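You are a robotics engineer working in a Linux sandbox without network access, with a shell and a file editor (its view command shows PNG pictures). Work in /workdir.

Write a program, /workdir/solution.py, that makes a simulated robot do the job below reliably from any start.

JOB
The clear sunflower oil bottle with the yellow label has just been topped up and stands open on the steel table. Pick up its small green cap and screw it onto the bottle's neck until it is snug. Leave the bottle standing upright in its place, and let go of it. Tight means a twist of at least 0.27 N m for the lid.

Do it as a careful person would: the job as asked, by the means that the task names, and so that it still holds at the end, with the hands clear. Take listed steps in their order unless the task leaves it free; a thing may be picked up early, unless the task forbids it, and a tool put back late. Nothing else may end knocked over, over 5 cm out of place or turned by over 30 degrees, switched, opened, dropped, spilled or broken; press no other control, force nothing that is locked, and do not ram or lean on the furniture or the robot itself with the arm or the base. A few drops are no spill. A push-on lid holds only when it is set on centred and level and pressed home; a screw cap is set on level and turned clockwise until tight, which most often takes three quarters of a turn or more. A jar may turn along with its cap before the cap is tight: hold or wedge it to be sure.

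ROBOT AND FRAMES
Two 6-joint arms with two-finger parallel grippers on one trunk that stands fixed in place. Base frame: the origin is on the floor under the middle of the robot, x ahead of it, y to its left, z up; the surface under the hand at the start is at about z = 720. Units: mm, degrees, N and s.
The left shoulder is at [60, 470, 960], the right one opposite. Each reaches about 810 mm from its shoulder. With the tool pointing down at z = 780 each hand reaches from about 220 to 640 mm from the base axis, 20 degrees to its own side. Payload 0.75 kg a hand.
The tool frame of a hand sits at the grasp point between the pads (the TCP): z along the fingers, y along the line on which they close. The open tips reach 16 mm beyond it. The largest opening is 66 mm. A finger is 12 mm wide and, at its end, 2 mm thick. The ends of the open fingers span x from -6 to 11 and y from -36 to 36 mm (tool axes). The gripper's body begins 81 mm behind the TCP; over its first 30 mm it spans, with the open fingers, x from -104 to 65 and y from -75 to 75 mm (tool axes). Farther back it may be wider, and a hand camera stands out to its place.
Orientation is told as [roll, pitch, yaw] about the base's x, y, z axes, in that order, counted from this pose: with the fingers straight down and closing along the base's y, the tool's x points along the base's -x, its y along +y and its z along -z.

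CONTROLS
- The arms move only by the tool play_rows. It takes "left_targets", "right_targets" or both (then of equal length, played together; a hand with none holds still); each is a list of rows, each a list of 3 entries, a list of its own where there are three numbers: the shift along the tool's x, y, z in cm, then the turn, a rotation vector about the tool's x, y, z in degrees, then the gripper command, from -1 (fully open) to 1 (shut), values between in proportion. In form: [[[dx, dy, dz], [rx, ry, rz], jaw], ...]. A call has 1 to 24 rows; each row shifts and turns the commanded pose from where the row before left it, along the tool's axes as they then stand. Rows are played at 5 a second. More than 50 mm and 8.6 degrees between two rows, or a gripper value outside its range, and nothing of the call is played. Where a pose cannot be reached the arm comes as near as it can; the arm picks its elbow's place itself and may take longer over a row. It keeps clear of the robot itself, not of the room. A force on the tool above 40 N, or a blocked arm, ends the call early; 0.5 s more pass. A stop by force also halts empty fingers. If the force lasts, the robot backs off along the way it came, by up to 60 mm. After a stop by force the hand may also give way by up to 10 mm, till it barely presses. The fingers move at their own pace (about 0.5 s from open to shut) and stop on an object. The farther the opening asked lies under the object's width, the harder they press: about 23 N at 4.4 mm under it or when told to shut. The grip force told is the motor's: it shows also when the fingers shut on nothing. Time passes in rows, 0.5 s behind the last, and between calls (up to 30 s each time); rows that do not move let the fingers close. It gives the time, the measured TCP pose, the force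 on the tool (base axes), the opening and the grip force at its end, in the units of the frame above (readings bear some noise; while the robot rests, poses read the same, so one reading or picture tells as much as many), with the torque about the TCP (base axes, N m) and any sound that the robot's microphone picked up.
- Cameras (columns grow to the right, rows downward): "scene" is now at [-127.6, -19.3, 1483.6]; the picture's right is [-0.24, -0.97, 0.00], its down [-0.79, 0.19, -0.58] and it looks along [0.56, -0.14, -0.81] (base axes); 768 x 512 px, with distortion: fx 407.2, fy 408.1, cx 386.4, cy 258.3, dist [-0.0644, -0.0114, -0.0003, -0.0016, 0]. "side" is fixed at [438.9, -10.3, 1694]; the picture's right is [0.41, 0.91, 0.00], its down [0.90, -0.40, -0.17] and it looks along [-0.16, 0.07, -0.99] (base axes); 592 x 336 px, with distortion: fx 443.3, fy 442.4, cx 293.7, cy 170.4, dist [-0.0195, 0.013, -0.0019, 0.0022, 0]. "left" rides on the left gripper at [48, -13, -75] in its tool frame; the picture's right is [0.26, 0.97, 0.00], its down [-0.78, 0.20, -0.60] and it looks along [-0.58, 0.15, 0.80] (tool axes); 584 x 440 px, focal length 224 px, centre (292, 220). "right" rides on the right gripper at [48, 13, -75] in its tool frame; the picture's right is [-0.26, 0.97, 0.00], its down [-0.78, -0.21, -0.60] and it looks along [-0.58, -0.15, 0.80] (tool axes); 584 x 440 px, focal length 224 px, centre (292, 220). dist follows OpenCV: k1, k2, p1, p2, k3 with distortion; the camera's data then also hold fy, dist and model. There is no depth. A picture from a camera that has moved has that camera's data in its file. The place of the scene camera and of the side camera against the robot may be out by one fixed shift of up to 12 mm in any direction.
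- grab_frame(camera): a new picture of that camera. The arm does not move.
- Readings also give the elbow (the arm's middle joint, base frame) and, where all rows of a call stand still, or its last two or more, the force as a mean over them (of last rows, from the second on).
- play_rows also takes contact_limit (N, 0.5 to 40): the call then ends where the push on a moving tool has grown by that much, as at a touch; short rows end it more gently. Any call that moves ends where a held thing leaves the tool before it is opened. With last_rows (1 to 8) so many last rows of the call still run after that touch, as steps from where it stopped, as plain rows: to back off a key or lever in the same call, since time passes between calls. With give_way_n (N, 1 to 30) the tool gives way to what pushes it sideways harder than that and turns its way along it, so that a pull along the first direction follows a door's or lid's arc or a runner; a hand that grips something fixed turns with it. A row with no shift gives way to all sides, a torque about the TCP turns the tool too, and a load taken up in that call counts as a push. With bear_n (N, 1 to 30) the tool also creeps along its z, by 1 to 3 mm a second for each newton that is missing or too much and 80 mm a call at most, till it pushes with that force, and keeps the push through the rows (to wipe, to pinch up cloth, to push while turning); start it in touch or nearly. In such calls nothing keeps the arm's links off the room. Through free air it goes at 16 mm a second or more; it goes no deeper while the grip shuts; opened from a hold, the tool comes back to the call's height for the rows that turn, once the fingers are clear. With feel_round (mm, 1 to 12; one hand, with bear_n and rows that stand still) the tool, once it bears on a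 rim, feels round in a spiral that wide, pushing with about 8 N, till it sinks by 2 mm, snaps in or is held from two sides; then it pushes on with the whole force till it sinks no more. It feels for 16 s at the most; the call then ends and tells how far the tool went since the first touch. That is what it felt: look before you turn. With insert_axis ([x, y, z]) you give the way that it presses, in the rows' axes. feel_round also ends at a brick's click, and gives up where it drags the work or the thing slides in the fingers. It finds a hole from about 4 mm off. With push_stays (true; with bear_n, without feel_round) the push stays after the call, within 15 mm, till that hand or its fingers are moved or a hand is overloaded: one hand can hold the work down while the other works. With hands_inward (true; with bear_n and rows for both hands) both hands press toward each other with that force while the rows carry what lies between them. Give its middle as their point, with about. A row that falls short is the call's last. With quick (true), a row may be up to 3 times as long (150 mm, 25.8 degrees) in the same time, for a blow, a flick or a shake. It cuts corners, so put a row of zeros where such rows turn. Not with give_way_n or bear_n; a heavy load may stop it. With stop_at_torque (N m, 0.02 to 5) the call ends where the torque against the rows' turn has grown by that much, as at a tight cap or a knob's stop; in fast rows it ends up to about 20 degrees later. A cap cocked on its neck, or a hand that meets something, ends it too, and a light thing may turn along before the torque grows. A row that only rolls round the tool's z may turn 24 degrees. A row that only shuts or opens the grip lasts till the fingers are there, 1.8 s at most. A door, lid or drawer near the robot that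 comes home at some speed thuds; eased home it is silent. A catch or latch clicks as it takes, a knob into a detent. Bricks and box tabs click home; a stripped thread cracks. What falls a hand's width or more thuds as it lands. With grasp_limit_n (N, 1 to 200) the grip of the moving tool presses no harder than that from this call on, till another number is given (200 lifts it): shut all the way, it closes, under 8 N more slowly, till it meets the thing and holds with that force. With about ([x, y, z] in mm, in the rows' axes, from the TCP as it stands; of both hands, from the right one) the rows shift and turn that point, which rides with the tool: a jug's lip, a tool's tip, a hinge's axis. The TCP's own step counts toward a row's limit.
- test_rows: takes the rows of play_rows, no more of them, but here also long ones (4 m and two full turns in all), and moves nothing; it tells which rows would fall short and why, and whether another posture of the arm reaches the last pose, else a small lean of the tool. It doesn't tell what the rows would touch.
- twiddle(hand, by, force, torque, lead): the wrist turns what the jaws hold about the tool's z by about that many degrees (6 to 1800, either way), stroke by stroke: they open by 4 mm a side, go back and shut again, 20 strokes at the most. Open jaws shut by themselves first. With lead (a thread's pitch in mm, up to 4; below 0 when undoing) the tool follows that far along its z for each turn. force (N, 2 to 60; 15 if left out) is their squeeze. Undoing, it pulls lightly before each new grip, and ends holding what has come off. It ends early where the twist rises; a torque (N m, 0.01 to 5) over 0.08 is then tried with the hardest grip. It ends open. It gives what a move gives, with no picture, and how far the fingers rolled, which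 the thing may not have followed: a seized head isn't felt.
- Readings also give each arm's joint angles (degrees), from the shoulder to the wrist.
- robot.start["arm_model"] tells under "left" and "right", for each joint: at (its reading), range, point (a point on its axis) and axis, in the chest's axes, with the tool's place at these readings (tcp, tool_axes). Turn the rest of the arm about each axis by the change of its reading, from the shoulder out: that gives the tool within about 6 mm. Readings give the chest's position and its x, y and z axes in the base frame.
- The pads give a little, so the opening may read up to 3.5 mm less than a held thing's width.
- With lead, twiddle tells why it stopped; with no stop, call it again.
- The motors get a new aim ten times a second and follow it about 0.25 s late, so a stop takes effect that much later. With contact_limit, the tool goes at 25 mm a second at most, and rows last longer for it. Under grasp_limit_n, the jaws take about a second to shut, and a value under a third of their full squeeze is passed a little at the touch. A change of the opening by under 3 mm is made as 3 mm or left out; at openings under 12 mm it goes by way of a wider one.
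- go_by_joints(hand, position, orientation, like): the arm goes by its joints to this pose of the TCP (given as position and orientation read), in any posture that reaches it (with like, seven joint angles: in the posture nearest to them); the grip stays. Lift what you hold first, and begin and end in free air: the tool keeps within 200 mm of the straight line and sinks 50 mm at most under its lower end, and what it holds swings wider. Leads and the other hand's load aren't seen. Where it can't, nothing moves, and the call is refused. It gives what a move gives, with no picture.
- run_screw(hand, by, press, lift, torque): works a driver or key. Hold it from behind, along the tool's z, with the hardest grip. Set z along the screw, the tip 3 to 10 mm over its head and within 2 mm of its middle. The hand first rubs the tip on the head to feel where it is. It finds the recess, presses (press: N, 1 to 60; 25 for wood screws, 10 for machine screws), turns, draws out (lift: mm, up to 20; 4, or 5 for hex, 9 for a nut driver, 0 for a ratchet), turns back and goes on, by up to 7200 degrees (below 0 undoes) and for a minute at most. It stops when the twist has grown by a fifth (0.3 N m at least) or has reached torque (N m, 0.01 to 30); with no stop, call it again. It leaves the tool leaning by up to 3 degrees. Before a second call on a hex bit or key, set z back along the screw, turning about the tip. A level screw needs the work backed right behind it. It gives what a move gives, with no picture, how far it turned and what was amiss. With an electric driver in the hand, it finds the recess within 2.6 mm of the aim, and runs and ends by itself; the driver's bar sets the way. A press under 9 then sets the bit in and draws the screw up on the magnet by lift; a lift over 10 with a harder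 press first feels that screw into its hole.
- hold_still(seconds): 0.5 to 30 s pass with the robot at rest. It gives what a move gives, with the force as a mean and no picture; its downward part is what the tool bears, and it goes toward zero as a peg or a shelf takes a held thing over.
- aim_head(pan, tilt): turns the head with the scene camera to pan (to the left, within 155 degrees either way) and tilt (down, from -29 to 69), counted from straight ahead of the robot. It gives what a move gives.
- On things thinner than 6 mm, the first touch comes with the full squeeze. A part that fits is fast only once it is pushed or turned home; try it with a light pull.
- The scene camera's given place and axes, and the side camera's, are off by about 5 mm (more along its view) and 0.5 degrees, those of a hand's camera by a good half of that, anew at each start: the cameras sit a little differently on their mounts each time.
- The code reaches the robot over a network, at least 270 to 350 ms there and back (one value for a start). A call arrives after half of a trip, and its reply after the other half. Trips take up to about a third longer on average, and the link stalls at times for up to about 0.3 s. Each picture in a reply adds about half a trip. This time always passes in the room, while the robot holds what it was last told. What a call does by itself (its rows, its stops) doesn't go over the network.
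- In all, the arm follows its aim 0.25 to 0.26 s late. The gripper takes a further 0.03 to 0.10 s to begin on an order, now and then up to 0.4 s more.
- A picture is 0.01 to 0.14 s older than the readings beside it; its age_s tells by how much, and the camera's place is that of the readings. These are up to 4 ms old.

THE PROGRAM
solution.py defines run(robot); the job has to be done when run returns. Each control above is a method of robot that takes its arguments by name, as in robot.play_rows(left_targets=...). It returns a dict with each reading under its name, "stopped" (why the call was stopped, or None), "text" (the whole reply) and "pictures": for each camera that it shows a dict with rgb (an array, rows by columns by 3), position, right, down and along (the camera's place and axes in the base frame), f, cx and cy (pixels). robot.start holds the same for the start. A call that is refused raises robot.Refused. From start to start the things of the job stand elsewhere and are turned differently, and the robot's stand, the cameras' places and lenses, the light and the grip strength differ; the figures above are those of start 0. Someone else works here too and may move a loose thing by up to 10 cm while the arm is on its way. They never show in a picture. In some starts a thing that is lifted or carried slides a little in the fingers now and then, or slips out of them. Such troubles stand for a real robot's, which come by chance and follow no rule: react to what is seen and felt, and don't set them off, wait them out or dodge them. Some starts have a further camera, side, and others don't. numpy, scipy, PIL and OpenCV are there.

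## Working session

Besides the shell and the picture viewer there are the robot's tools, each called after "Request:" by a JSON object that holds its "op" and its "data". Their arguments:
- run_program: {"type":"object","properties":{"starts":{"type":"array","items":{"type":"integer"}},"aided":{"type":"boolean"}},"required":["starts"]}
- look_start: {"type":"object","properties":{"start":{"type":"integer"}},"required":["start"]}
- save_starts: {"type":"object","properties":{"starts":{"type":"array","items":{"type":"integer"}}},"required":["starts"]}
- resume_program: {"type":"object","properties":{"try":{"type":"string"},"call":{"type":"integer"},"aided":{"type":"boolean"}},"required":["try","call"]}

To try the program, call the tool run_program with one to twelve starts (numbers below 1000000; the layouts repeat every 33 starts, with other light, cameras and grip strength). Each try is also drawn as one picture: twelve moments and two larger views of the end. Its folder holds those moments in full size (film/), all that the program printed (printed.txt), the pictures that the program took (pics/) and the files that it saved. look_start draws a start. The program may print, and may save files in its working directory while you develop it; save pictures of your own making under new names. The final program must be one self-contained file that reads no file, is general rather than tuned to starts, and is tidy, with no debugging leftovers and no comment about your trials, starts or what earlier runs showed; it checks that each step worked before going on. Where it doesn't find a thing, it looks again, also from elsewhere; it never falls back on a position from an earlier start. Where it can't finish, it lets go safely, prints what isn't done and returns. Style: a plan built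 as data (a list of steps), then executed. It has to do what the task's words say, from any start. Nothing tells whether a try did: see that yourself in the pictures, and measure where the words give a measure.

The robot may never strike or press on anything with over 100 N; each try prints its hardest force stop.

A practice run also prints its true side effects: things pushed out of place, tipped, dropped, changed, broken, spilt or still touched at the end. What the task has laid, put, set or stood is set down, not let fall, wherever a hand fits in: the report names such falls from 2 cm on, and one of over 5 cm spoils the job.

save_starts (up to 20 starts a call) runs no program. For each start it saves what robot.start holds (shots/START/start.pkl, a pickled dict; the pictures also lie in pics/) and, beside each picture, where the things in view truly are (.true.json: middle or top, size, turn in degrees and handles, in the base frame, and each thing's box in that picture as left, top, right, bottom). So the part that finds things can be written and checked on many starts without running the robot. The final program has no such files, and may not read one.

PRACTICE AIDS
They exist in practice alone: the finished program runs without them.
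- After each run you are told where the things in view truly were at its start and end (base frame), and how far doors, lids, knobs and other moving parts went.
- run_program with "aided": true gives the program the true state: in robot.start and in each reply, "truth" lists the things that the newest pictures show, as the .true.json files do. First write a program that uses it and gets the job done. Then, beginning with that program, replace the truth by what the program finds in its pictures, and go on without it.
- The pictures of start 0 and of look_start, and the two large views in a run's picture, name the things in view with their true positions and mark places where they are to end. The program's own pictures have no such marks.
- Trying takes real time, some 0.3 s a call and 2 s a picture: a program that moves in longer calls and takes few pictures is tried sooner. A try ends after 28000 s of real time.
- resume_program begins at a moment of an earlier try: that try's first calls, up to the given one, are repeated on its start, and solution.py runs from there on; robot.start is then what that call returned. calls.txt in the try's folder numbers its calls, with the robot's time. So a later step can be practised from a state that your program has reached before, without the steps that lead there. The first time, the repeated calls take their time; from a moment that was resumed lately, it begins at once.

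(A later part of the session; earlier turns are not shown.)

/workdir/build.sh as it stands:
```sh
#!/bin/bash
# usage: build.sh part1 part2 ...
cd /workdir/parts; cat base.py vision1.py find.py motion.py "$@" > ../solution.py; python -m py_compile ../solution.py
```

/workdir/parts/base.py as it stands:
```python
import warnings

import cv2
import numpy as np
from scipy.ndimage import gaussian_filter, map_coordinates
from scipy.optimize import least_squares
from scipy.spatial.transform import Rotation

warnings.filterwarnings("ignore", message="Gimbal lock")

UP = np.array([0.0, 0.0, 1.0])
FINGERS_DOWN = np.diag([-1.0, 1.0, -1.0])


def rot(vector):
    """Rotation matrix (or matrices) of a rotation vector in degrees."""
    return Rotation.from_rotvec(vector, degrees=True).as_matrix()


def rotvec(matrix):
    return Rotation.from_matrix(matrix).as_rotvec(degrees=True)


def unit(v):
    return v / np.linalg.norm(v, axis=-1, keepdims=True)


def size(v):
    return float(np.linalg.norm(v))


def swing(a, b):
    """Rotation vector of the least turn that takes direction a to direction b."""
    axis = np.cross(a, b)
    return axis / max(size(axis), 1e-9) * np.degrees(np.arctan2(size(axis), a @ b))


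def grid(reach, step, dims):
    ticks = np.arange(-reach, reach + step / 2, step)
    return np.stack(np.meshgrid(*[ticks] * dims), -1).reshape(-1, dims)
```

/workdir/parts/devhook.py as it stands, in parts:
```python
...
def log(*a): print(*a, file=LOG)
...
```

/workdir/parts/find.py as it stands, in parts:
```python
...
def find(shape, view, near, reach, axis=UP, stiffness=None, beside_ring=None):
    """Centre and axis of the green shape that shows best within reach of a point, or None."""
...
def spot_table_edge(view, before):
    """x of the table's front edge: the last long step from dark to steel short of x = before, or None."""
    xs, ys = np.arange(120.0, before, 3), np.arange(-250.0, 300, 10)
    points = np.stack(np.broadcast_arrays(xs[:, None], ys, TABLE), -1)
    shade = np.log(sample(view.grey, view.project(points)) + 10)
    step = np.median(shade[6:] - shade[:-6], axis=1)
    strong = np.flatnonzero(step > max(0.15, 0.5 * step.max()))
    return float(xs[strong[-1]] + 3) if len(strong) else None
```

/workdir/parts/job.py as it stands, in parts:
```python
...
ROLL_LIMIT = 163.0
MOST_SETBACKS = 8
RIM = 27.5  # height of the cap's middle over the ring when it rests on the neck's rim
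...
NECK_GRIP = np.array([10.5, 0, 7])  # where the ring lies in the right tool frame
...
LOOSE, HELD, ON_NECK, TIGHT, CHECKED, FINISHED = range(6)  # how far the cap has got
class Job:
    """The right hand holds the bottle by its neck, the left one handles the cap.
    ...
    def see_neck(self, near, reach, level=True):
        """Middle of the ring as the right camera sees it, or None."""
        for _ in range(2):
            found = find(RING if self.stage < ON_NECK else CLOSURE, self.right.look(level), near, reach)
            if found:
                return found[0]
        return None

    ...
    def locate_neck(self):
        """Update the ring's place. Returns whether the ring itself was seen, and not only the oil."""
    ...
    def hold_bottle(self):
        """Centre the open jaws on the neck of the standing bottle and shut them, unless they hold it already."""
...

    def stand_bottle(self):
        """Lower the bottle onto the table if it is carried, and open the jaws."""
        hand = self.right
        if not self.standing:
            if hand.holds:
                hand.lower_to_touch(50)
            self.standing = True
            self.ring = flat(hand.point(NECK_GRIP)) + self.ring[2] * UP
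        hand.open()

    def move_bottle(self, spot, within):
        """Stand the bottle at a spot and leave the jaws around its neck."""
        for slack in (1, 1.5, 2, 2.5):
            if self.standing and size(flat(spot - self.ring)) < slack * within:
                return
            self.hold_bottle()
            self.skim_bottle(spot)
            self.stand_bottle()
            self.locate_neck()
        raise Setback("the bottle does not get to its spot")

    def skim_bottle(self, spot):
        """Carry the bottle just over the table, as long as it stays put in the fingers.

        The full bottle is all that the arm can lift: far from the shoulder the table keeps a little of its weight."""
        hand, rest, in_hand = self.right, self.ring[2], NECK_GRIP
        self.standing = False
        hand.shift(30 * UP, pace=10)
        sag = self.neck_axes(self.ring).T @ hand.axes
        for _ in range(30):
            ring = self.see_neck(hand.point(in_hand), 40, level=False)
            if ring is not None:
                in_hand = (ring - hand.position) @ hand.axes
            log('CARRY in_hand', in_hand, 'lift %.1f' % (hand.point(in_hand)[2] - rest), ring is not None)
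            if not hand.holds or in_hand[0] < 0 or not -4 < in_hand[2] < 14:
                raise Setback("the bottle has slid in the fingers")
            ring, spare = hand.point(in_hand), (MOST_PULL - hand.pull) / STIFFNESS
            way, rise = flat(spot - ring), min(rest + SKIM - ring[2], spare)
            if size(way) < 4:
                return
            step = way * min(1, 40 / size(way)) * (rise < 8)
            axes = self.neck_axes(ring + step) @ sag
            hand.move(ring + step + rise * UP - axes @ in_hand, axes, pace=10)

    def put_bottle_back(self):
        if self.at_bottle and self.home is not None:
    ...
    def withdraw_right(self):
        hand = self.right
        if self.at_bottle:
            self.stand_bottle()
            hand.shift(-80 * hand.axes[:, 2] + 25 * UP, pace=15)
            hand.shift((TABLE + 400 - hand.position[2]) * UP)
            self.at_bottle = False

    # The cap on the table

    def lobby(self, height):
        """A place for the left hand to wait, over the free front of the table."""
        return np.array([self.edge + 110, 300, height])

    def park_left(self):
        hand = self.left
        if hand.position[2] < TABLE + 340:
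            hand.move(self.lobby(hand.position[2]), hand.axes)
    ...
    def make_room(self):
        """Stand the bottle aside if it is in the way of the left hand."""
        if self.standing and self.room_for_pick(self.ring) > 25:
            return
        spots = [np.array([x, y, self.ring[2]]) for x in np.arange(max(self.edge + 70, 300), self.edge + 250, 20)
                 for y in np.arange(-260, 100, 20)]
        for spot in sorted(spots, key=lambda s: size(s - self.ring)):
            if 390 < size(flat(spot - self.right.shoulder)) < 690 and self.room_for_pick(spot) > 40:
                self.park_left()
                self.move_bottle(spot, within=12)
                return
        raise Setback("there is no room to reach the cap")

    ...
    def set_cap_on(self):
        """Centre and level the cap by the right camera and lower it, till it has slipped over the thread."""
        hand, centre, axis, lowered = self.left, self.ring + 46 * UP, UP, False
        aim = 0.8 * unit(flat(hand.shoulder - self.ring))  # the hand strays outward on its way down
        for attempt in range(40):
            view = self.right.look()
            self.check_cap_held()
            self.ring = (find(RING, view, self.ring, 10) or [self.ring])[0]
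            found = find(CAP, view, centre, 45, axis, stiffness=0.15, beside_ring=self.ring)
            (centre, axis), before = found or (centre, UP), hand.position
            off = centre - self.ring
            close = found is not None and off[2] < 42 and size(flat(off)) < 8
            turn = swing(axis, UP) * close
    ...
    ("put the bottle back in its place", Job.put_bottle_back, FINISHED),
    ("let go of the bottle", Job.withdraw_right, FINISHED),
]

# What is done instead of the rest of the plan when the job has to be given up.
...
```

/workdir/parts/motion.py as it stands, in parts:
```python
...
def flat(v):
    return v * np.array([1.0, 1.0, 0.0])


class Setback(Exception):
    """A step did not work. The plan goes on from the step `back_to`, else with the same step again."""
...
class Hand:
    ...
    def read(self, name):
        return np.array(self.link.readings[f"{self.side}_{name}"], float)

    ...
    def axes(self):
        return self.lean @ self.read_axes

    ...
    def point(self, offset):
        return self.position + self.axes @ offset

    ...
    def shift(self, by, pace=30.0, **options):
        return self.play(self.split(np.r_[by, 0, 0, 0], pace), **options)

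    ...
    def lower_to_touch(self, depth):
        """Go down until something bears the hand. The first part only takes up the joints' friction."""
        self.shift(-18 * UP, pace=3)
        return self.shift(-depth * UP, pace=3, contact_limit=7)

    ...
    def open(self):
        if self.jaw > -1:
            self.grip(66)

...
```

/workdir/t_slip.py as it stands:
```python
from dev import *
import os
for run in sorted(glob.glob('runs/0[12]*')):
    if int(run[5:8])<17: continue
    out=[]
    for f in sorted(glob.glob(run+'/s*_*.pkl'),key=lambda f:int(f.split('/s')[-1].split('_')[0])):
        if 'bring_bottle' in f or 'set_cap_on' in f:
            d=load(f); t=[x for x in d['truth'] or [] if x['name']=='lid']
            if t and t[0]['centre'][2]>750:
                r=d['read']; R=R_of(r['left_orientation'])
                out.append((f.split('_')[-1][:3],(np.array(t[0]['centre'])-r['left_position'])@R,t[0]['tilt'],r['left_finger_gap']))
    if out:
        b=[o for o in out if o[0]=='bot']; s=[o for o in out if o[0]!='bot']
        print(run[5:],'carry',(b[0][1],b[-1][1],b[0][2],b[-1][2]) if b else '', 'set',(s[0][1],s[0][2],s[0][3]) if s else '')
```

```bash
cd /workdir; sed -n '/== bring_bottle/,/== bring_cap/p' runs/025_start38/log.txt | sed -E "s/ q\[[^]]*\]//; s/ T\[[^]]*\]//; s/  +/ /g; s/s[0-9]+_right_bring_bottle.pkl//" | cut -c1-130 | head -90; python t_slip.py | grep ^025 | sed -E 's/array//g; s/  +/ /g' | cut -c1-150
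```

```text
== bring_bottle
 #34 t60.3 pr right=3 r p[ 340.7 -134.9 956.8] F[ 4.4 8. -20.4] gap 32.0/30.4 
 #35  [('lid', [340.0, 291.0, 842.0], -91.0, 1), ('sun', [341.0, -142.0, 862.0], 104.0, 1)]
CARRY in_hand [11.4 -0. 5.6] lift 5.4 True
 #36 t62.8 pr right=4 r p[330. -98.3 968.9] F[ -5.9 -10.5 -0.4] gap 32.0/30.5 
 #37  [('lid', [340.0, 291.0, 843.0], -91.0, 1), ('sun', [331.0, -101.0, 873.0], 108.0, 1)]
CARRY in_hand [10.6 -1. 5.8] lift 16.9 True
 #38 t65.1 pr right=4 r p[324. -60.7 970.3] F[ -3.1 -13. 3.3] gap 28.0/29.5 
 #39  [('lid', [340.0, 291.0, 843.0], -91.0, 1), ('sun', [320.0, -76.0, 858.0], 110.0, 3)]
CARRY in_hand [-10.8 -1.8 2.3] lift -3.1 True
SETBACK the bottle has slid in the fingers
== bring_bottle
 #40 t67.8 pr right=6 r p[325.3 -56.9 970.4] F[ -1.4 -10.8 18.6] gap 27.8/29.8 
 #41 t69.7 pr right=17 contact_limit=7 r p[325.9 -56.2 969.5] F[ 0.2 0.4 -2.9] gap 27.5/30.0 stopped in row 5 (right hand): the fo
 TEXT stopped in row 5 (right hand): the force on the tool changed by as much as was asked; the commanded pose now lies on the row
 #42 t71.3 pr right=3 r p[326. -56.5 968.8] F[-0.2 0.2 -3.3] gap 65.5/0.0 
 #43  [('lid', [340.0, 291.0, 843.0], -91.0, 1), ('sun', [324.0, -83.0, 856.0], 113.0, 0)]
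 #44 t73.8 pr right=2 r p[291.8 -80.5 961.5] F[ 5.3 11.7 -10.8] gap 65.5/0.1 
 #45 t76.8 pr right=11 r p[ 287.6 -105.5 966. ] F[3.2 2.6 5.6] gap 65.5/0.0 
 #46 t79.7 pr right=10 r p[ 288.9 -104.7 951.3] F[1.2 0.1 5.1] gap 65.5/0.1 
 #47  [('lid', [340.0, 291.0, 843.0], -91.0, 1), ('sun', [324.0, -83.0, 856.0], 113.0, 0)]
 #48 t83.9 pr right=12 r p[323.5 -77.3 951.9] F[2.2 1. 6.8] gap 65.5/0.0 
 #49  [('lid', [340.0, 291.0, 843.0], -91.0, 1), ('sun', [324.0, -83.0, 856.0], 113.0, 0)]
 #50 t86.5 pr right=3 r p[324.2 -78.1 951.1] F[ 1. -2.2 3.1] gap 32.5/30.1 
 #51 t88.0 pr right=3 r p[322.6 -79.8 954.5] F[ 4.4 9.4 -18.7] gap 32.0/30.2 
 #52  [('lid', [340.0, 291.0, 843.0], -91.0, 1), ('sun', [322.0, -86.0, 859.0], 112.0, 1)]
CARRY in_hand [11.1 0.2 5.5] lift 3.0 True
 #53 t90.3 pr right=4 r p[315.3 -45.7 976. ] F[ -3.5 -13.3 1.2] gap 30.0/29.5 
 #54  [('lid', [340.0, 291.0, 843.0], -91.0, 1), ('sun', [317.0, -55.0, 858.0], 112.0, 2)]
CARRY in_hand [-13.7 -1.3 8.2] lift -0.1 True
SETBACK the bottle has slid in the fingers
== bring_bottle
 #55 t93.0 pr right=6 r p[315.7 -41.7 975.6] F[-2.6 -9.8 13. ] gap 30.0/29.7 
 #56 t95.0 pr right=17 contact_limit=7 r p[316.6 -40.4 974.8] F[-0.1 -0.1 0.6] gap 30.0/29.8 stopped in row 5 (right hand): the fo
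 TEXT stopped in row 5 (right hand): the force on the tool changed by as much as was asked; the commanded pose now lies on the row
 #57 t96.7 pr right=3 r p[316.8 -40.6 974.3] F[-0.2 -1. -1.2] gap 66.0/0.0 
 #58  [('lid', [340.0, 291.0, 843.0], -91.0, 1), ('sun', [320.0, -59.0, 856.0], 114.0, 0)]
 #59 t99.2 pr right=2 r p[283.2 -67.6 966.4] F[ 5. 11. -9.7] gap 66.0/0.1 
 #60 t102.2 pr right=10 r p[284. -81.7 966.4] F[1.6 0.7 7.2] gap 66.0/0.0 
 #61 t105.0 pr right=10 r p[285.4 -81.6 952.8] F[2.3 2.8 6.7] gap 66.0/0.2 
 #62  [('lid', [340.0, 291.0, 843.0], -91.0, 1), ('sun', [320.0, -59.0, 856.0], 114.0, 0)]
 #63 t109.2 pr right=12 r p[318.7 -54.5 952.2] F[2.9 2. 6.7] gap 66.0/0.1 
 #64  [('lid', [340.0, 291.0, 843.0], -91.0, 1), ('sun', [320.0, -59.0, 856.0], 114.0, 0)]
 #65 t111.8 pr right=3 r p[318.9 -54.9 951.7] F[1.5 6.6 2. ] gap 32.5/30.1 
 #66 t113.2 pr right=3 r p[318.1 -56.7 953.3] F[ 4.3 11.5 -21.1] gap 32.0/28.7 
 #67  [('lid', [341.0, 291.0, 843.0], -91.0, 1), ('sun', [319.0, -62.0, 858.0], 112.0, 1)]
CARRY in_hand [11.2 0.2 6.4] lift 1.7 True
 #68 t116.3 pr right=4 r p[307.7 -19.2 974.9] F[ 0.8 -1.8 -0.9] gap 0.0/24.2 stopped in row 4 (right hand): the held thing left th
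 TEXT stopped in row 4 (right hand): the held thing left the tool; the commanded pose is now the measured one
SETBACK stopped in row 4 (right hand): the held thing left the tool; the commanded pose is now the measured one
== bring_bottle
 #69 t118.2 pr right=3 r p[307.7 -18.9 974.4] F[-0.8 1. -2.2] gap 65.5/0.1 
 #70  [('lid', [340.0, 291.0, 843.0], -91.0, 1), ('sun', [305.0, 12.0, 859.0], 124.0, 7)]
 #71  [('lid', [340.0, 291.0, 843.0], -91.0, 1), ('sun', [305.0, 12.0, 859.0], 124.0, 7)]
 #72  [('lid', [340.0, 291.0, 843.0], -91.0, 1), ('sun', [305.0, 12.0, 859.0], 124.0, 7)]
 #73 t121.9 pr right=2 r p[274.7 -45.8 967.5] F[ 4. 12.3 -9.1] gap 65.5/0.0 
 #74 t124.9 pr right=11 r p[267.2 -25.6 968.3] F[1.5 0.7 7.3] gap 65.5/0.0 
 #75 t127.7 pr right=10 r p[267.9 -24.4 953.1] F[1.3 0.2 5.2] gap 65.5/0.1 
 #76  [('lid', [341.0, 291.0, 843.0], -91.0, 1), ('sun', [313.0, -2.0, 856.0], 124.0, 0)]
 #77 t132.2 pr right=13 r p[311.9 3.5 952.4] F[2.9 2.4 5.7] gap 65.5/0.1 
 #78  [('lid', [341.0, 291.0, 843.0], -91.0, 1), ('sun', [313.0, -2.0, 856.0], 124.0, 0)]
 #79 t136.3 pr right=11 r p[312.2 1.5 951.9] F[3.3 2.5 6.7] gap 65.5/0.0 
 #80  [('lid', [341.0, 291.0, 843.0], -91.0, 1), ('sun', [313.0, -2.0, 856.0], 124.0, 0)]
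 #81 t139.5 pr right=3 r p[312.2 1.1 951.3] F[1.4 0.6 4.1] gap 32.8/29.8 
 #82 t140.9 pr right=3 r p[311.5 -0.6 952.2] F[ 4.4 13.3 -18.3] gap 32.8/29.8 
 #83  [('lid', [341.0, 291.0, 843.0], -91.0, 1), ('sun', [314.0, -5.0, 857.0], 123.0, 1)]
CARRY in_hand [11.9 0.2 6.4] lift 0.7 True
 #84 t143.8 pr right=4 r p[300.3 33.3 978.6] F[ -3.1 -14.6 2.6] gap 29.8/29.9 
 #85  [('lid', [341.0, 291.0, 843.0], -91.0, 1), ('sun', [303.0, 21.0, 858.0], 124.0, 3)]
CARRY in_hand [-16.2 -0.5 5.7] lift -0.7 True
SETBACK the bottle has slid in the fingers
== bring_bottle
 #86 t146.6 pr right=6 r p[300.5 37. 978.3] F[ -1.5 -10.5 12.9] gap 29.8/29.3 
 #87 t148.8 pr right=17 contact_limit=7 r p[300.8 39. 977.4] F[ 0.9 3. -0.5] gap 29.8/30.1 stopped in row 6 (right hand): the forc
 TEXT stopped in row 6 (right hand): the force on the tool changed by as much as was asked; the commanded pose now lies on the row
 #88 t150.4 pr right=3 r p[301. 38.6 976.6] F[ 0. -1.6 -1.4] gap 65.5/0.0 
 #89  [('lid', [341.0, 291.0, 843.0], -91.0, 1), ('sun', [308.0, 15.0, 856.0], 126.0, 0)]
 #90 t152.7 pr right=2 r p[270.6 8.5 965.8] F[ 3.6 14.2 -9. ] gap 65.5/0.0 
 #91 t155.7 pr right=11 r p[272.7 -13. 972.8] F[1.4 0.4 6.3] gap 65.5/0.0 
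 #92 t158.6 pr right=10 r p[274.3 -11.6 953.2] F[2.9 1.1 6.6] gap 65.5/0.0 
 #93  [('lid', [341.0, 291.0, 843.0], -91.0, 1), ('sun', [308.0, 15.0, 856.0], 126.0, 0)]
 #94 t163.0 pr right=13 r p[305.9 19.2 952.2] F[2.2 0.6 5.5] gap 65.5/0.0 
 #95  [('lid', [341.0, 291.0, 843.0], -91.0, 1), ('sun', [308.0, 15.0, 856.0], 126.0, 0)]
 #96 t165.6 pr right=3 r p[305.4 19.4 951.7] F[1.2 3.1 6.2] gap 32.8/30.2 
 #97 t167.0 pr right=3 r p[304.7 17.7 952.3] F[ 3.4 9.5 -16.3] gap 32.8/30.1 
 #98  [('lid', [341.0, 291.0, 843.0], -91.0, 1), ('sun', [308.0, 14.0, 857.0], 126.0, 1)]
CARRY in_hand [11.9 0.1 6.2] lift 0.9 True
 #99 t169.5 pr right=4 r p[294.6 45.8 973.8] F[ -3.8 -14.4 -2.4] gap 32.8/30.0 
 #100  [('lid', [341.0, 291.0, 843.0], -91.0, 1), ('sun', [298.0, 44.0, 877.0], 129.0, 1)]
CARRY in_hand [10.9 -0.6 5.9] lift 21.5 True
025_start29 carry (([ 2. , 0.7, 12.9]), ([ 1.2, 0.5, 13.3]), 179, 178) set (([ 2.8, 0.4, 13.4]), 172, 34.7)
025_start32 carry (([ 1.7, -0.9, 9.1]), ([ 2.9, -0.2, 9.7]), 4, 4) set (([-4.2, -1.8, 9.1]), 3, 34.8)
025_start33 carry set (([-1.5, -0.9, 13.4]), 176, 34.8)
025_start34 carry (([ 3.8, -1.5, 11.8]), ([ 2.2, -1.3, 11.5]), 2, 2) set (([ 7. , -1.7, 11.3]), 7, 35.3)
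025_start35 carry (([-0.8, -2.4, 11. ]), ([-1.6, -3.2, 11.5]), 1, 1) set 
025_start36 carry (([ 0.8, -1.8, 10.2]), ([ 2.2, -3.2, 11.6]), 2, 2) set (([17.9, 8.7, 33.8]), 35, 0.0)
025_start37 carry (([-2. , -0.7, 11.5]), ([-2.3, -0.8, 11.7]), 1, 1) set 
025_start38 carry (([-0.7, -5.4, 10.5]), ([-1.5, -5. , 10.1]), 1, 1) set (([-7.6, -2. , 8.6]), 2, 34.8)
025_start39 carry (([ 0.7, 0.5, 11.8]), ([ 0.6, -0.2, 12.2]), 1, 1) set (([-0.1, 3.9, 12. ]), 3, 35.4)
```

```bash
cd /workdir && for s in 33 29 35 36; do echo "## $s"; grep -E "pkl|^NOTE|^SETB" runs/025_start$s/log.txt | sed -n '/NOTE provoke/,$p' | grep -E "NOTE|SETB|find_cap|pick_cap" | head -12 | sed -E 's/  +/ /g' | cut -c1-150; done; grep -B6 "SETBACK stopped" runs/025_start33/log.txt | sed -E "s/ q\[[^]]*\]//; s/  +/ /g" | cut -c1-170
```

```text
## 33
NOTE provoke drop_lobby
SETBACK the cap is not in the left hand
 #96 s33_scene_find_cap.pkl [('lid', [404.0, 315.0, 729.0], -19.0, 180), ('sun', [309.0, 65.0, 857.0], 18.0, 0)]
 #100 s34_left_pick_cap.pkl [('lid', [404.0, 315.0, 729.0], -19.0, 180), ('sun', [309.0, 65.0, 857.0], 17.0, 0)]
 #103 s35_left_pick_cap.pkl [('lid', [404.0, 315.0, 729.0], -19.0, 180), ('sun', [309.0, 65.0, 856.0], 17.0, 0)]
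 #105 s36_left_pick_cap.pkl [('lid', [404.0, 315.0, 729.0], -19.0, 180), ('sun', [309.0, 65.0, 856.0], 17.0, 0)]
SETBACK the cap does not go onto the neck
SETBACK the cap does not go onto the neck
SETBACK the cap does not go onto the neck
SETBACK the cap does not go onto the neck
SETBACK the cap does not go onto the neck
SETBACK the cap does not go onto the neck
## 29
NOTE provoke drop_lobby
SETBACK the bottle has slid in the fingers
SETBACK the cap is not in the left hand
 #72 s24_scene_find_cap.pkl [('lid', [348.0, 93.0, 729.0], 89.0, 180), ('sun', [301.0, 47.0, 857.0], 172.0, 0)]
 #74 s25_scene_find_cap.pkl [('lid', [348.0, 93.0, 729.0], 89.0, 180), ('sun', [301.0, 47.0, 857.0], 172.0, 0)]
 #76 s26_scene_find_cap.pkl [('lid', [348.0, 93.0, 729.0], 89.0, 180), ('sun', [301.0, 47.0, 857.0], 172.0, 0)]
 #77 s27_side_find_cap.pkl [('lid', [348.0, 93.0, 729.0], 89.0, 180), ('sun', [301.0, 47.0, 857.0], 172.0, 0)]
 #79 s28_left_find_cap.pkl [('lid', [348.0, 93.0, 729.0], 89.0, 180), ('sun', [301.0, 47.0, 857.0], 172.0, 0)]
 #81 s29_left_find_cap.pkl [('lid', [348.0, 93.0, 729.0], 89.0, 180), ('sun', [301.0, 47.0, 857.0], 172.0, 0)]
 #104 s38_left_pick_cap.pkl [('lid', [348.0, 93.0, 729.0], 89.0, 180), ('sun', [318.0, -112.0, 856.0], 165.0, 0)]
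 #107 s39_left_pick_cap.pkl [('lid', [348.0, 93.0, 729.0], 89.0, 180), ('sun', [318.0, -112.0, 856.0], 165.0, 0)]
 #109 s40_left_pick_cap.pkl [('lid', [348.0, 93.0, 729.0], 89.0, 180), ('sun', [318.0, -112.0, 856.0], 165.0, 0)]
## 35
NOTE provoke drop_neck
SETBACK the cap is not in the left hand
 #83 s29_scene_find_cap.pkl []
 #85 s30_scene_find_cap.pkl []
 #87 s31_scene_find_cap.pkl []
 #88 s32_side_find_cap.pkl []
 #90 s33_left_find_cap.pkl [('sun', [352.0, 52.0, 857.0], -156.0, 0)]
SETBACK there is no room to reach the cap
SETBACK there is no room to reach the cap
SETBACK there is no room to reach the cap
SETBACK there is no room to reach the cap
SETBACK there is no room to reach the cap
## 36
NOTE provoke drop_neck
SETBACK the cap is not in the left hand
 #69 s25_scene_find_cap.pkl [('lid', [514.0, 15.0, 729.0], 145.0, 0), ('sun', [345.0, 95.0, 856.0], -115.0, 0)]
 #71 s26_scene_find_cap.pkl [('lid', [514.0, 15.0, 729.0], 145.0, 0), ('sun', [345.0, 95.0, 856.0], -115.0, 0)]
 #73 s27_scene_find_cap.pkl [('lid', [514.0, 15.0, 729.0], 145.0, 0), ('sun', [345.0, 95.0, 856.0], -115.0, 0)]
 #74 s28_side_find_cap.pkl [('lid', [514.0, 15.0, 729.0], 145.0, 0), ('sun', [345.0, 95.0, 856.0], -115.0, 0)]
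 #95 s36_left_pick_cap.pkl [('lid', [514.0, 15.0, 729.0], 145.0, 0), ('sun', [357.0, -47.0, 856.0], -123.0, 0)]
 #97 s37_left_pick_cap.pkl [('lid', [514.0, 15.0, 729.0], 145.0, 0), ('sun', [357.0, -47.0, 856.0], -123.0, 0)]
 #99 s38_left_pick_cap.pkl [('lid', [514.0, 15.0, 729.0], 145.0, 0), ('sun', [357.0, -47.0, 856.0], -123.0, 0)]
CARRY in_hand [11.4 -0.8 6.6] lift 0.5 True
 #28 t41.0 pr right=1 r p[445. 30.4 967.5] F[ 0.6 1. -17. ] T[-0.07 0.28 0.06] gap 33.0/32.8 
 #29 s11_right_make_room.pkl [('lid', [410.0, 130.0, 729.0], -90.0, 0), ('sun', [449.0, 40.0, 860.0], 6.0, 1)]
CARRY in_hand [12. -0.7 6.7] lift 3.3 True
 #30 t43.0 pr right=5 r p[436.8 22.8 965.4] F[-10.3 -16.1 1.8] T[ 0. -0.18 -0.04] gap 33.0/32.7 stopped in row 4 (right hand): the force on the tool passed its limit at 4
 TEXT stops so far: 1, the hardest at 40 N | stopped in row 4 (right hand): the force on the tool passed its limit at 40 N (the readings are from after the stop); the com
SETBACK stopped in row 4 (right hand): the force on the tool passed its limit at 40 N (the readings are from after the stop); the commanded pose is now the measured one
```

```bash
cd /workdir && for r in 018_start13 019_start0 021_start15 022_start17 022_start28 024_start29 025_start37 025_start29; do echo "## $r"; grep -E "^ #.* r p|^CARRY|^SETBACK" runs/$r/log.txt | grep -B5 "SETBACK the bottle has slid" | grep -v "^SETB" | sed -E "s/ q\[[^]]*\]//; s/  +/ /g; s/CARRY in_hand/    ->/" | cut -c1-110 | awk '/^ #/{printf "\n%s",$0;next}{printf " %s",$0}'; echo; done
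```

```text
## 018_start13

 #14 t23.3 pr right=12 r p[ 294.8 -175.3 965. ] F[3.2 3.6 8. ] T[-0.32 0.34 0.15] gap 65.9/0.1 
 #16 t25.8 pr right=3 r p[ 295.2 -176.9 964.7] F[2.9 1. 8.6] T[-0.3 0.34 0.15] gap 32.3/33.1 
 #35 t59.8 pr right=3 r p[ 294.4 -178.5 982.9] F[ -0.6 1.7 -12.8] T[ 0.22 -0.33 -0.02] gap 32.6/0.0 
 #36 t61.6 pr right=5 r p[ 297.5 -143.1 983.4] F[ -4.1 -12.3 2.7] T[ 0.11 -0.26 -0.28] gap 28.5/32.9      -> [-8.4 -1.5 2.9] lift -1.4
## 019_start0

## 021_start15
     -> [ 9.8 -0. 7.5] lift -0.7 True
 #37 t59.8 pr right=1 r p[ 501.5 -167.7 963.9] F[ 7. 7.1 -19.8] T[ 0.07 -0.37 -0.04] gap 32.6/32.8      -> [10.7 -0.1 6.5] lift 1.0 True
 #39 t62.5 pr right=4 r p[ 477.1 -138.7 979.6] F[ 8.7 9.3 -3.7] T[-0.08 0.12 -0.04] gap 30.6/32.2      -> [-10.2 -2.1 13.5] lift -4.1 True
## 022_start17
     -> [10. -0.8 7.8] lift 7.9 True
 #47 t80.3 pr right=4 r p[355.5 24.2 974. ] F[ -5.6 -14.8 -1.4] T[ 0.24 -0.25 -0.17] gap 31.9/27.5      -> [ 3. -1.3 9. ] lift 2.1 True
 #49 t82.8 pr right=5 r p[350.9 63.2 978.4] F[ -5.5 -15.1 -1.4] T[ 0.27 -0.19 -0.29] gap 31.4/26.1      -> [-1.8 -1.4 9.7] lift 1.7 True
## 022_start28

 #15 t24.5 pr right=3 r p[401.1 -93.1 958.5] F[-0.7 -0.1 3.5] T[ 0.18 -0.21 -0.21] gap 32.8/28.2 
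 #32 t57.5 pr right=3 r p[399.9 -93.6 959.9] F[ 6.1 10.8 -18. ] T[0.12 0. 0.02] gap 32.2/26.7      -> [10.7 -0.7 4.4] lift 0.1 True
 #34 t60.3 pr right=4 r p[390.4 -58.7 980.3] F[ -4.7 -11.6 0.2] T[ 0.14 -0.3 -0.07] gap 29.3/27.8      -> [-12.2 -1. 7.2] lift -2.4 True
## 024_start29

 #15 t26.0 pr right=3 r p[ 285.9 -112.6 967.9] F[0.9 4.3 7.7] T[-0.21 0.39 -0.03] gap 32.5/33.5 
 #31 t56.3 pr right=3 r p[ 285.5 -114.1 976.2] F[ 2. 10.3 -20.5] T[ 0.26 -0.27 0. ] gap 32.5/32.6      -> [ 8.6 -0.9 8.8] lift 6.8 True
 #33 t59.2 pr right=4 r p[288.8 -78. 987.9] F[ -2.2 -14.3 0.2] T[ 0.13 -0.24 -0.06] gap 28.6/32.7      -> [-12.6 -2.3 4.9] lift -2.4 True --
 #42 t75.2 pr right=3 r p[283. -88.2 965.9] F[2.5 1.6 5.4] T[-0.31 0.24 0.08] gap 33.0/33.1 
 #43 t76.7 pr right=3 r p[282.7 -89.3 972.2] F[ 3.7 13.3 -19.9] T[ 0.26 -0.3 -0.04] gap 32.8/32.9      -> [10.1 -1.2 4.6] lift 4.7 True
 #45 t79.1 pr right=4 r p[286.4 -55.1 990.6] F[ -4.1 -13.3 3.4] T[ 0.02 -0.27 -0.24] gap 31.1/33.3      -> [-12.6 -2.1 10.5] lift 0.6 True
## 025_start37

 #17 t28.5 pr right=3 r p[301.6 -53. 966.9] F[0.7 0.2 5.5] T[-0.19 0.18 -0.05] gap 33.4/26.0 
 #37 t69.7 pr right=3 r p[301.6 -54. 969.3] F[ 2.9 8.1 -18.2] T[ 0.28 -0.2 0.01] gap 32.5/23.8      -> [10.3 -0.6 7.3] lift 0.1 True
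 #39 t72.4 pr right=4 r p[300.3 -18.7 990.7] F[ -5.6 -14. 1.2] T[ 0.14 -0.19 -0.25] gap 29.9/25.4      -> [-10.4 -1.2 9.7] lift 1.0 True --
 #48 t87.8 pr right=3 r p[302.4 -29.6 969. ] F[1.8 1.3 3. ] T[ 0.15 -0.11 0.1 ] gap 32.2/26.1 
 #49 t89.2 pr right=3 r p[301.1 -30.5 970.4] F[ 5. 14.2 -20.3] T[ 0.3 -0.28 -0.06] gap 31.9/26.1      -> [ 9.5 -0.6 6.9] lift 0.1 True
 #51 t91.4 pr right=4 r p[300.9 3.4 993.7] F[ -2.6 -14.5 3.1] T[ 0.09 -0.36 -0.16] gap 30.1/26.0      -> [-13.6 -1.3 8.2] lift 0.6 True
## 025_start29
     -> [ 9.4 -0.7 8.9] lift 5.8 True
 #36 t64.5 pr right=4 r p[288.3 -80.2 980.9] F[ -3.7 -12.9 -0.3] T[ 0.26 -0.16 -0.29] gap 32.8/32.8      -> [ 9.5 -0.5 7.9] lift 12.8 True
 #38 t67.4 pr right=4 r p[291.7 -38.6 986.7] F[-2.7 -9.5 4.1] T[ 0.06 -0.32 -0.23] gap 29.1/31.8      -> [-10.3 -1.5 5.1] lift -1.1 True
```

```bash
cd /workdir && python - <<'EOF'
s=open('parts/job.py').read()
def rep(a,b):
    global s
    assert s.count(a)==1,(s.count(a),a)
    s=s.replace(a,b)
def cut(a,b,new=''):
    global s
    i=s.index(a); j=s.index(b,i) if b else len(s)
    s=s[:i]+new+s[j:]
cut("    def stand_bottle(self):","    def skim_bottle(",'''    def stand_bottle(self):
        """Lower the bottle onto the table if it is carried, and open the jaws. Empty ones first back away from it."""
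        hand = self.right
        if not self.standing:
            self.standing, self.ring = True, flat(hand.point(NECK_GRIP)) + self.ring[2] * UP
            if hand.holds:
                hand.lower_to_touch(50)
            else:
                hand.shift(-55 * hand.axes[:, 2], pace=10)
        hand.open()

    def move_bottle(self, spot, within):
        """Stand the bottle at a spot and leave the jaws around its neck. If it slides, it is taken anew."""
        slack = 1.0
        for _ in range(14):
            if self.standing and size(flat(spot - self.ring)) < slack * within:
                return
            self.hold_bottle()
            if self.skim_bottle(spot):
                slack = min(slack + 0.5, 2.5)
            self.stand_bottle()
            self.locate_neck()
        raise Setback("the bottle does not get to its spot")

''')
rep('''"""Carry the bottle just over the table, as long as it stays put in the fingers.
''','''"""Carry the bottle just over the table, as long as it stays put in the fingers. Returns whether it got there.
''')
rep('''                raise Setback("the bottle has slid in the fingers")
''','''                log('SETBACK (slid)')
                break
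''')
rep('''            if size(way) < 4:
                return
''','''            if size(way) < 4:
                return True
''')
rep('''axes @ in_hand, axes, pace=10)
''','''axes @ in_hand, axes, pace=10)
        return False
''')
rep('''raise Setback("there is no room to reach the cap")''','''raise Setback("there is no room to reach the cap", back_to=Job.find_cap)''')
rep('''    # The cap on the table
''','''    def check_bottle(self):
        """Make sure from afar that the capped bottle still stands upright where it was left."""
        ring = self.see_neck(self.ring, 30)
        log('NOTE final', None if ring is None else ring - self.ring)
        if ring is None:
            raise Setback("the capped bottle is not to be seen in its place", back_to=Job.find_bottle)

    # The cap on the table
''')
rep('''    ("let go of the bottle", Job.withdraw_right, FINISHED),
''','''    ("let go of the bottle", Job.withdraw_right, FINISHED),
    ("check that the bottle stands in its place", Job.check_bottle, FINISHED),
''')
rep("MOST_SETBACKS = 8","MOST_SETBACKS = 6")
rep("for attempt in range(40):","for attempt in range(30):")
open('parts/job.py','w').write(s)
s=open('parts/find.py').read()
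rep("0.5 * step.max())","0.5 * step.max(initial=0))")
open('parts/find.py','w').write(s)
EOF
./build.sh devhook.py job.py && echo ok
for r in runs/0{17,18,19,21,24,25}_*; do echo "${r##*start} $(grep -m1 -oE ' r p.*gap 3[0-9.]+/[0-9.]+' $r/log.txt | sed 's/.*\///')"; done | sort -n -u | sort -k2 -n | awk '{printf "%s:%s ",$1,$2}'
```

```text
ok
32: 6:21.2 14:21.3 23:22.0 0:23.3 12:24.0 21:24.3 30:24.4 16:24.8 19:24.8 37:26.2 11:27.6 28:28.2 25:29.3 17:29.7 38:30.2 39:31.3 36:31.4 10:32.0 18:32.2 5:32.4 35:32.5 20:32.7 2:32.8 22:32.8 9:32.8 3:32.9 33:32.9 1:33.0 15:33.0 24:33.0 8:33.0 13:33.1 27:33.1 7:33.3 31:33.4 29:33.5 34:33.5 4:33.5 26:33.6 
```

Request:
{"op": "run_program", "data": {"starts": [1001,1002,1003,1004,1005,1006,1007,1008,1009,1010,1011,1012], "aided": true}}

```text
start 1001: the program ran to its end; ended at 201 s after 128 calls; force stops 0; side effects: none; picture: runs/026_start1001/film.png
truly, at the start (base frame, mm): lid middle [460.0, 130.0, 729.0], turned -90.0 degrees; sunflower oil bottle middle [409.0, -62.0, 856.0], turned 12.0 degrees
truly, at the end (base frame, mm): lid middle [416.0, -55.0, 988.0], turned -125.0 degrees; sunflower oil bottle middle [416.0, -55.0, 856.0], turned 14.0 degrees
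truly, parts that move: kitchen scale tare button slides from 0 (shut) to 2 (open) mm: -0 at the start, -0 to -0 on the way, -0 at the end; right table drawer slides from 0 (shut) to 380 (open) mm: 0 at the start, 0 to 0 on the way, 0 at the end; middle table drawer slides from 0 (shut) to 380 (open) mm: 0 at the start, 0 to 0 on the way, 0 at the end; press plate turns from 0 (shut) to 112 (open) degrees: -0 at the start, -0 to -0 on the way, -0 at the end
Done: the cap took 0.62 N m.

start 1002: the program ran to its end; ended at 256 s after 157 calls; force stops 0; side effects: none; picture: runs/026_start1002/film.png
truly, at the start (base frame, mm): lid middle [510.0, 80.0, 729.0], turned -90.0 degrees; sunflower oil bottle middle [363.0, -123.0, 856.0], turned -155.0 degrees
truly, at the end (base frame, mm): lid middle [373.0, -119.0, 988.0], turned -114.0 degrees; sunflower oil bottle middle [373.0, -119.0, 856.0], turned -163.0 degrees
truly, parts that move: right table drawer slides from 0 (shut) to 380 (open) mm: 0 at the start, 0 to 0 on the way, 0 at the end; kitchen scale tare button slides from 0 (shut) to 2 (open) mm: -0 at the start, -0 to -0 on the way, -0 at the end; middle table drawer slides from 0 (shut) to 380 (open) mm: 0 at the start, 0 to 0 on the way, 0 at the end; press plate turns from 0 (shut) to 112 (open) degrees: -0 at the start, -0 to -0 on the way, -0 at the end
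Done: the cap took 0.52 N m.

start 1003: the program ran to its end; ended at 278 s after 155 calls; force stops 0; side effects: none; picture: runs/026_start1003/film.png
truly, at the start (base frame, mm): lid middle [460.0, 30.0, 729.0], turned -90.0 degrees; sunflower oil bottle middle [305.0, -178.0, 856.0], turned 167.0 degrees
truly, at the end (base frame, mm): lid middle [312.0, -177.0, 987.0], turned -106.0 degrees; sunflower oil bottle middle [312.0, -177.0, 856.0], turned 165.0 degrees
truly, parts that move: right table drawer slides from 0 (shut) to 380 (open) mm: 0 at the start, 0 to 0 on the way, 0 at the end; kitchen scale tare button slides from 0 (shut) to 2 (open) mm: -0 at the start, -0 to -0 on the way, -0 at the end; middle table drawer slides from 0 (shut) to 380 (open) mm: 0 at the start, 0 to 0 on the way, 0 at the end; press plate turns from 0 (shut) to 112 (open) degrees: -0 at the start, -0 to -0 on the way, -0 at the end
Done: the cap took 0.64 N m.

start 1004: the program ran to its end; ended at 331 s after 199 calls; force stops 2, the hardest at 40 N; side effects: none; picture: runs/026_start1004/film.png
truly, at the start (base frame, mm): lid middle [510.0, 130.0, 729.0], turned -90.0 degrees; sunflower oil bottle middle [532.0, 21.0, 856.0], turned -69.0 degrees
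truly, at the end (base frame, mm): lid middle [528.0, 15.0, 988.0], turned -133.0 degrees; sunflower oil bottle middle [528.0, 15.0, 856.0], turned -78.0 degrees; kitchen scale tare button middle [664.0, -5.0, 739.0], slid to -0.0 (shut 0.0, open 2.0)
truly, parts that move: kitchen scale tare button slides from 0 (shut) to 2 (open) mm: -0 at the start, -0 to -0 on the way, -0 at the end; right table drawer slides from 0 (shut) to 380 (open) mm: 0 at the start, 0 to 0 on the way, 0 at the end; middle table drawer slides from 0 (shut) to 380 (open) mm: 0 at the start, 0 to 0 on the way, 0 at the end; press plate turns from 0 (shut) to 112 (open) degrees: -0 at the start, -0 to -0 on the way, -0 at the end
make room to reach the cap: stopped in row 4 (right hand): the force on the tool passed its limit at 40 N (the readings are from after the stop); the commanded pose is now the measured one
make room to reach the cap: stopped in row 4 (right hand): the force on the tool passed its limit at 40 N (the readings are from after the stop); the commanded pose is now the measured one
Done: the cap took 0.61 N m.

start 1005: the program ran to its end; ended at 272 s after 155 calls; force stops 0; side effects: none; picture: runs/026_start1005/film.png
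truly, at the start (base frame, mm): lid middle [460.0, 80.0, 729.0], turned -90.0 degrees; sunflower oil bottle middle [498.0, -129.0, 856.0], turned -43.0 degrees
truly, at the end (base frame, mm): lid middle [502.0, -132.0, 988.0], turned -126.0 degrees; sunflower oil bottle middle [502.0, -132.0, 856.0], turned -54.0 degrees; kitchen scale tare button middle [614.0, -55.0, 739.0], slid to -0.0 (shut 0.0, open 2.0)
truly, parts that move: kitchen scale tare button slides from 0 (shut) to 2 (open) mm: -0 at the start, -0 to -0 on the way, -0 at the end; right table drawer slides from 0 (shut) to 380 (open) mm: 0 at the start, 0 to 0 on the way, 0 at the end; middle table drawer slides from 0 (shut) to 380 (open) mm: 0 at the start, 0 to 0 on the way, 0 at the end; press plate turns from 0 (shut) to 112 (open) degrees: -0 at the start, -0 to -0 on the way, -0 at the end
Done: the cap took 0.51 N m.

start 1006: the program ran to its end; ended at 242 s after 136 calls; force stops 0; side effects: none; picture: runs/026_start1006/film.png
truly, at the start (base frame, mm): lid middle [460.0, 80.0, 729.0], turned -90.0 degrees; sunflower oil bottle middle [368.0, -82.0, 856.0], turned -109.0 degrees
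truly, at the end (base frame, mm): lid middle [378.0, -80.0, 988.0], turned -103.0 degrees; sunflower oil bottle middle [378.0, -80.0, 856.0], turned -106.0 degrees
truly, parts that move: kitchen scale tare button slides from 0 (shut) to 2 (open) mm: -0 at the start, -0 to -0 on the way, -0 at the end; right table drawer slides from 0 (shut) to 380 (open) mm: 0 at the start, 0 to 0 on the way, 0 at the end; middle table drawer slides from 0 (shut) to 380 (open) mm: 0 at the start, 0 to 0 on the way, 0 at the end; press plate turns from 0 (shut) to 112 (open) degrees: -0 at the start, -0 to -0 on the way, -0 at the end
Done: the cap took 0.62 N m.

start 1007: the program ran to its end; ended at 268 s after 155 calls; force stops 0; side effects: none; picture: runs/026_start1007/film.png
truly, at the start (base frame, mm): lid middle [510.0, 30.0, 729.0], turned -90.0 degrees; sunflower oil bottle middle [397.0, -222.0, 856.0], turned -106.0 degrees
truly, at the end (base frame, mm): lid middle [406.0, -222.0, 988.0], turned -133.0 degrees; sunflower oil bottle middle [406.0, -222.0, 856.0], turned -121.0 degrees
truly, parts that move: right table drawer slides from 0 (shut) to 380 (open) mm: 0 at the start, 0 to 0 on the way, 0 at the end; kitchen scale tare button slides from 0 (shut) to 2 (open) mm: -0 at the start, -0 to -0 on the way, -0 at the end; middle table drawer slides from 0 (shut) to 380 (open) mm: 0 at the start, 0 to 0 on the way, 0 at the end; press plate turns from 0 (shut) to 112 (open) degrees: -0 at the start, -0 to -0 on the way, -0 at the end
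Done: the cap took 0.55 N m.

start 1008: the program ran to its end; ended at 242 s after 142 calls; force stops 0; side effects: none; picture: runs/026_start1008/film.png
truly, at the start (base frame, mm): lid middle [460.0, 130.0, 729.0], turned -90.0 degrees; sunflower oil bottle middle [401.0, 5.0, 856.0], turned -21.0 degrees
truly, at the end (base frame, mm): lid middle [408.0, 11.0, 987.0], turned -125.0 degrees; sunflower oil bottle middle [408.0, 11.0, 856.0], turned -24.0 degrees
truly, parts that move: kitchen scale tare button slides from 0 (shut) to 2 (open) mm: -0 at the start, -0 to -0 on the way, -0 at the end; right table drawer slides from 0 (shut) to 380 (open) mm: 0 at the start, 0 to 0 on the way, 0 at the end; middle table drawer slides from 0 (shut) to 380 (open) mm: 0 at the start, 0 to 0 on the way, 0 at the end; press plate turns from 0 (shut) to 112 (open) degrees: -0 at the start, -0 to -0 on the way, -0 at the end
Done: the cap took 0.60 N m.

start 1009: the program ran to its end; ended at 238 s after 141 calls; force stops 0; side effects: none; picture: runs/026_start1009/film.png
truly, at the start (base frame, mm): lid middle [410.0, 80.0, 729.0], turned -90.0 degrees; sunflower oil bottle middle [368.0, -30.0, 856.0], turned -21.0 degrees
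truly, at the end (base frame, mm): lid middle [376.0, -22.0, 988.0], turned -105.0 degrees; sunflower oil bottle middle [376.0, -22.0, 856.0], turned -25.0 degrees
truly, parts that move: kitchen scale tare button slides from 0 (shut) to 2 (open) mm: -0 at the start, -0 to -0 on the way, -0 at the end; right table drawer slides from 0 (shut) to 380 (open) mm: 0 at the start, 0 to 0 on the way, 0 at the end; middle table drawer slides from 0 (shut) to 380 (open) mm: 0 at the start, 0 to 0 on the way, 0 at the end; press plate turns from 0 (shut) to 112 (open) degrees: -0 at the start, -0 to -0 on the way, -0 at the end
Done: the cap took 0.60 N m.

start 1010: the program ran to its end; ended at 248 s after 143 calls; force stops 0; side effects: none; picture: runs/026_start1010/film.png
truly, at the start (base frame, mm): lid middle [510.0, 130.0, 729.0], turned -90.0 degrees; sunflower oil bottle middle [425.0, -91.0, 856.0], turned -132.0 degrees
truly, at the end (base frame, mm): lid middle [433.0, -83.0, 988.0], turned -117.0 degrees; sunflower oil bottle middle [433.0, -83.0, 856.0], turned -139.0 degrees
truly, parts that move: right table drawer slides from 0 (shut) to 380 (open) mm: 0 at the start, 0 to 0 on the way, 0 at the end; kitchen scale tare button slides from 0 (shut) to 2 (open) mm: -0 at the start, -0 to -0 on the way, -0 at the end; middle table drawer slides from 0 (shut) to 380 (open) mm: 0 at the start, 0 to 0 on the way, 0 at the end; press plate turns from 0 (shut) to 112 (open) degrees: -0 at the start, -0 to -0 on the way, -0 at the end
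Done: the cap took 0.61 N m.

start 1011: the program ran to its end; ended at 259 s after 162 calls; force stops 0; side effects: none; picture: runs/026_start1011/film.png
truly, at the start (base frame, mm): lid middle [510.0, 30.0, 729.0], turned -90.0 degrees; sunflower oil bottle middle [519.0, -161.0, 856.0], turned -66.0 degrees
truly, at the end (base frame, mm): lid middle [515.0, -165.0, 988.0], turned -121.0 degrees; sunflower oil bottle middle [515.0, -165.0, 856.0], turned -63.0 degrees; kitchen scale tare button middle [664.0, -105.0, 739.0], slid to -0.0 (shut 0.0, open 2.0)
truly, parts that move: kitchen scale tare button slides from 0 (shut) to 2 (open) mm: -0 at the start, -0 to -0 on the way, -0 at the end; right table drawer slides from 0 (shut) to 380 (open) mm: 0 at the start, 0 to 0 on the way, 0 at the end; middle table drawer slides from 0 (shut) to 380 (open) mm: 0 at the start, 0 to 0 on the way, 0 at the end; press plate turns from 0 (shut) to 112 (open) degrees: -0 at the start, -0 to -0 on the way, -0 at the end
Done: the cap took 0.61 N m.

start 1012: the program ran to its end; ended at 193 s after 114 calls; force stops 0; side effects: none; picture: runs/026_start1012/film.png
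truly, at the start (base frame, mm): lid middle [460.0, 80.0, 729.0], turned -90.0 degrees; sunflower oil bottle middle [364.0, -50.0, 856.0], turned 81.0 degrees
truly, at the end (base frame, mm): lid middle [366.0, -51.0, 988.0], turned -116.0 degrees; sunflower oil bottle middle [366.0, -51.0, 856.0], turned 78.0 degrees
truly, parts that move: kitchen scale tare button slides from 0 (shut) to 2 (open) mm: -0 at the start, -0 to -0 on the way, -0 at the end; right table drawer slides from 0 (shut) to 380 (open) mm: 0 at the start, 0 to 0 on the way, 0 at the end; middle table drawer slides from 0 (shut) to 380 (open) mm: 0 at the start, 0 to 0 on the way, 0 at the end; press plate turns from 0 (shut) to 112 (open) degrees: -0 at the start, -0 to -0 on the way, -0 at the end
Done: the cap took 0.62 N m.
```

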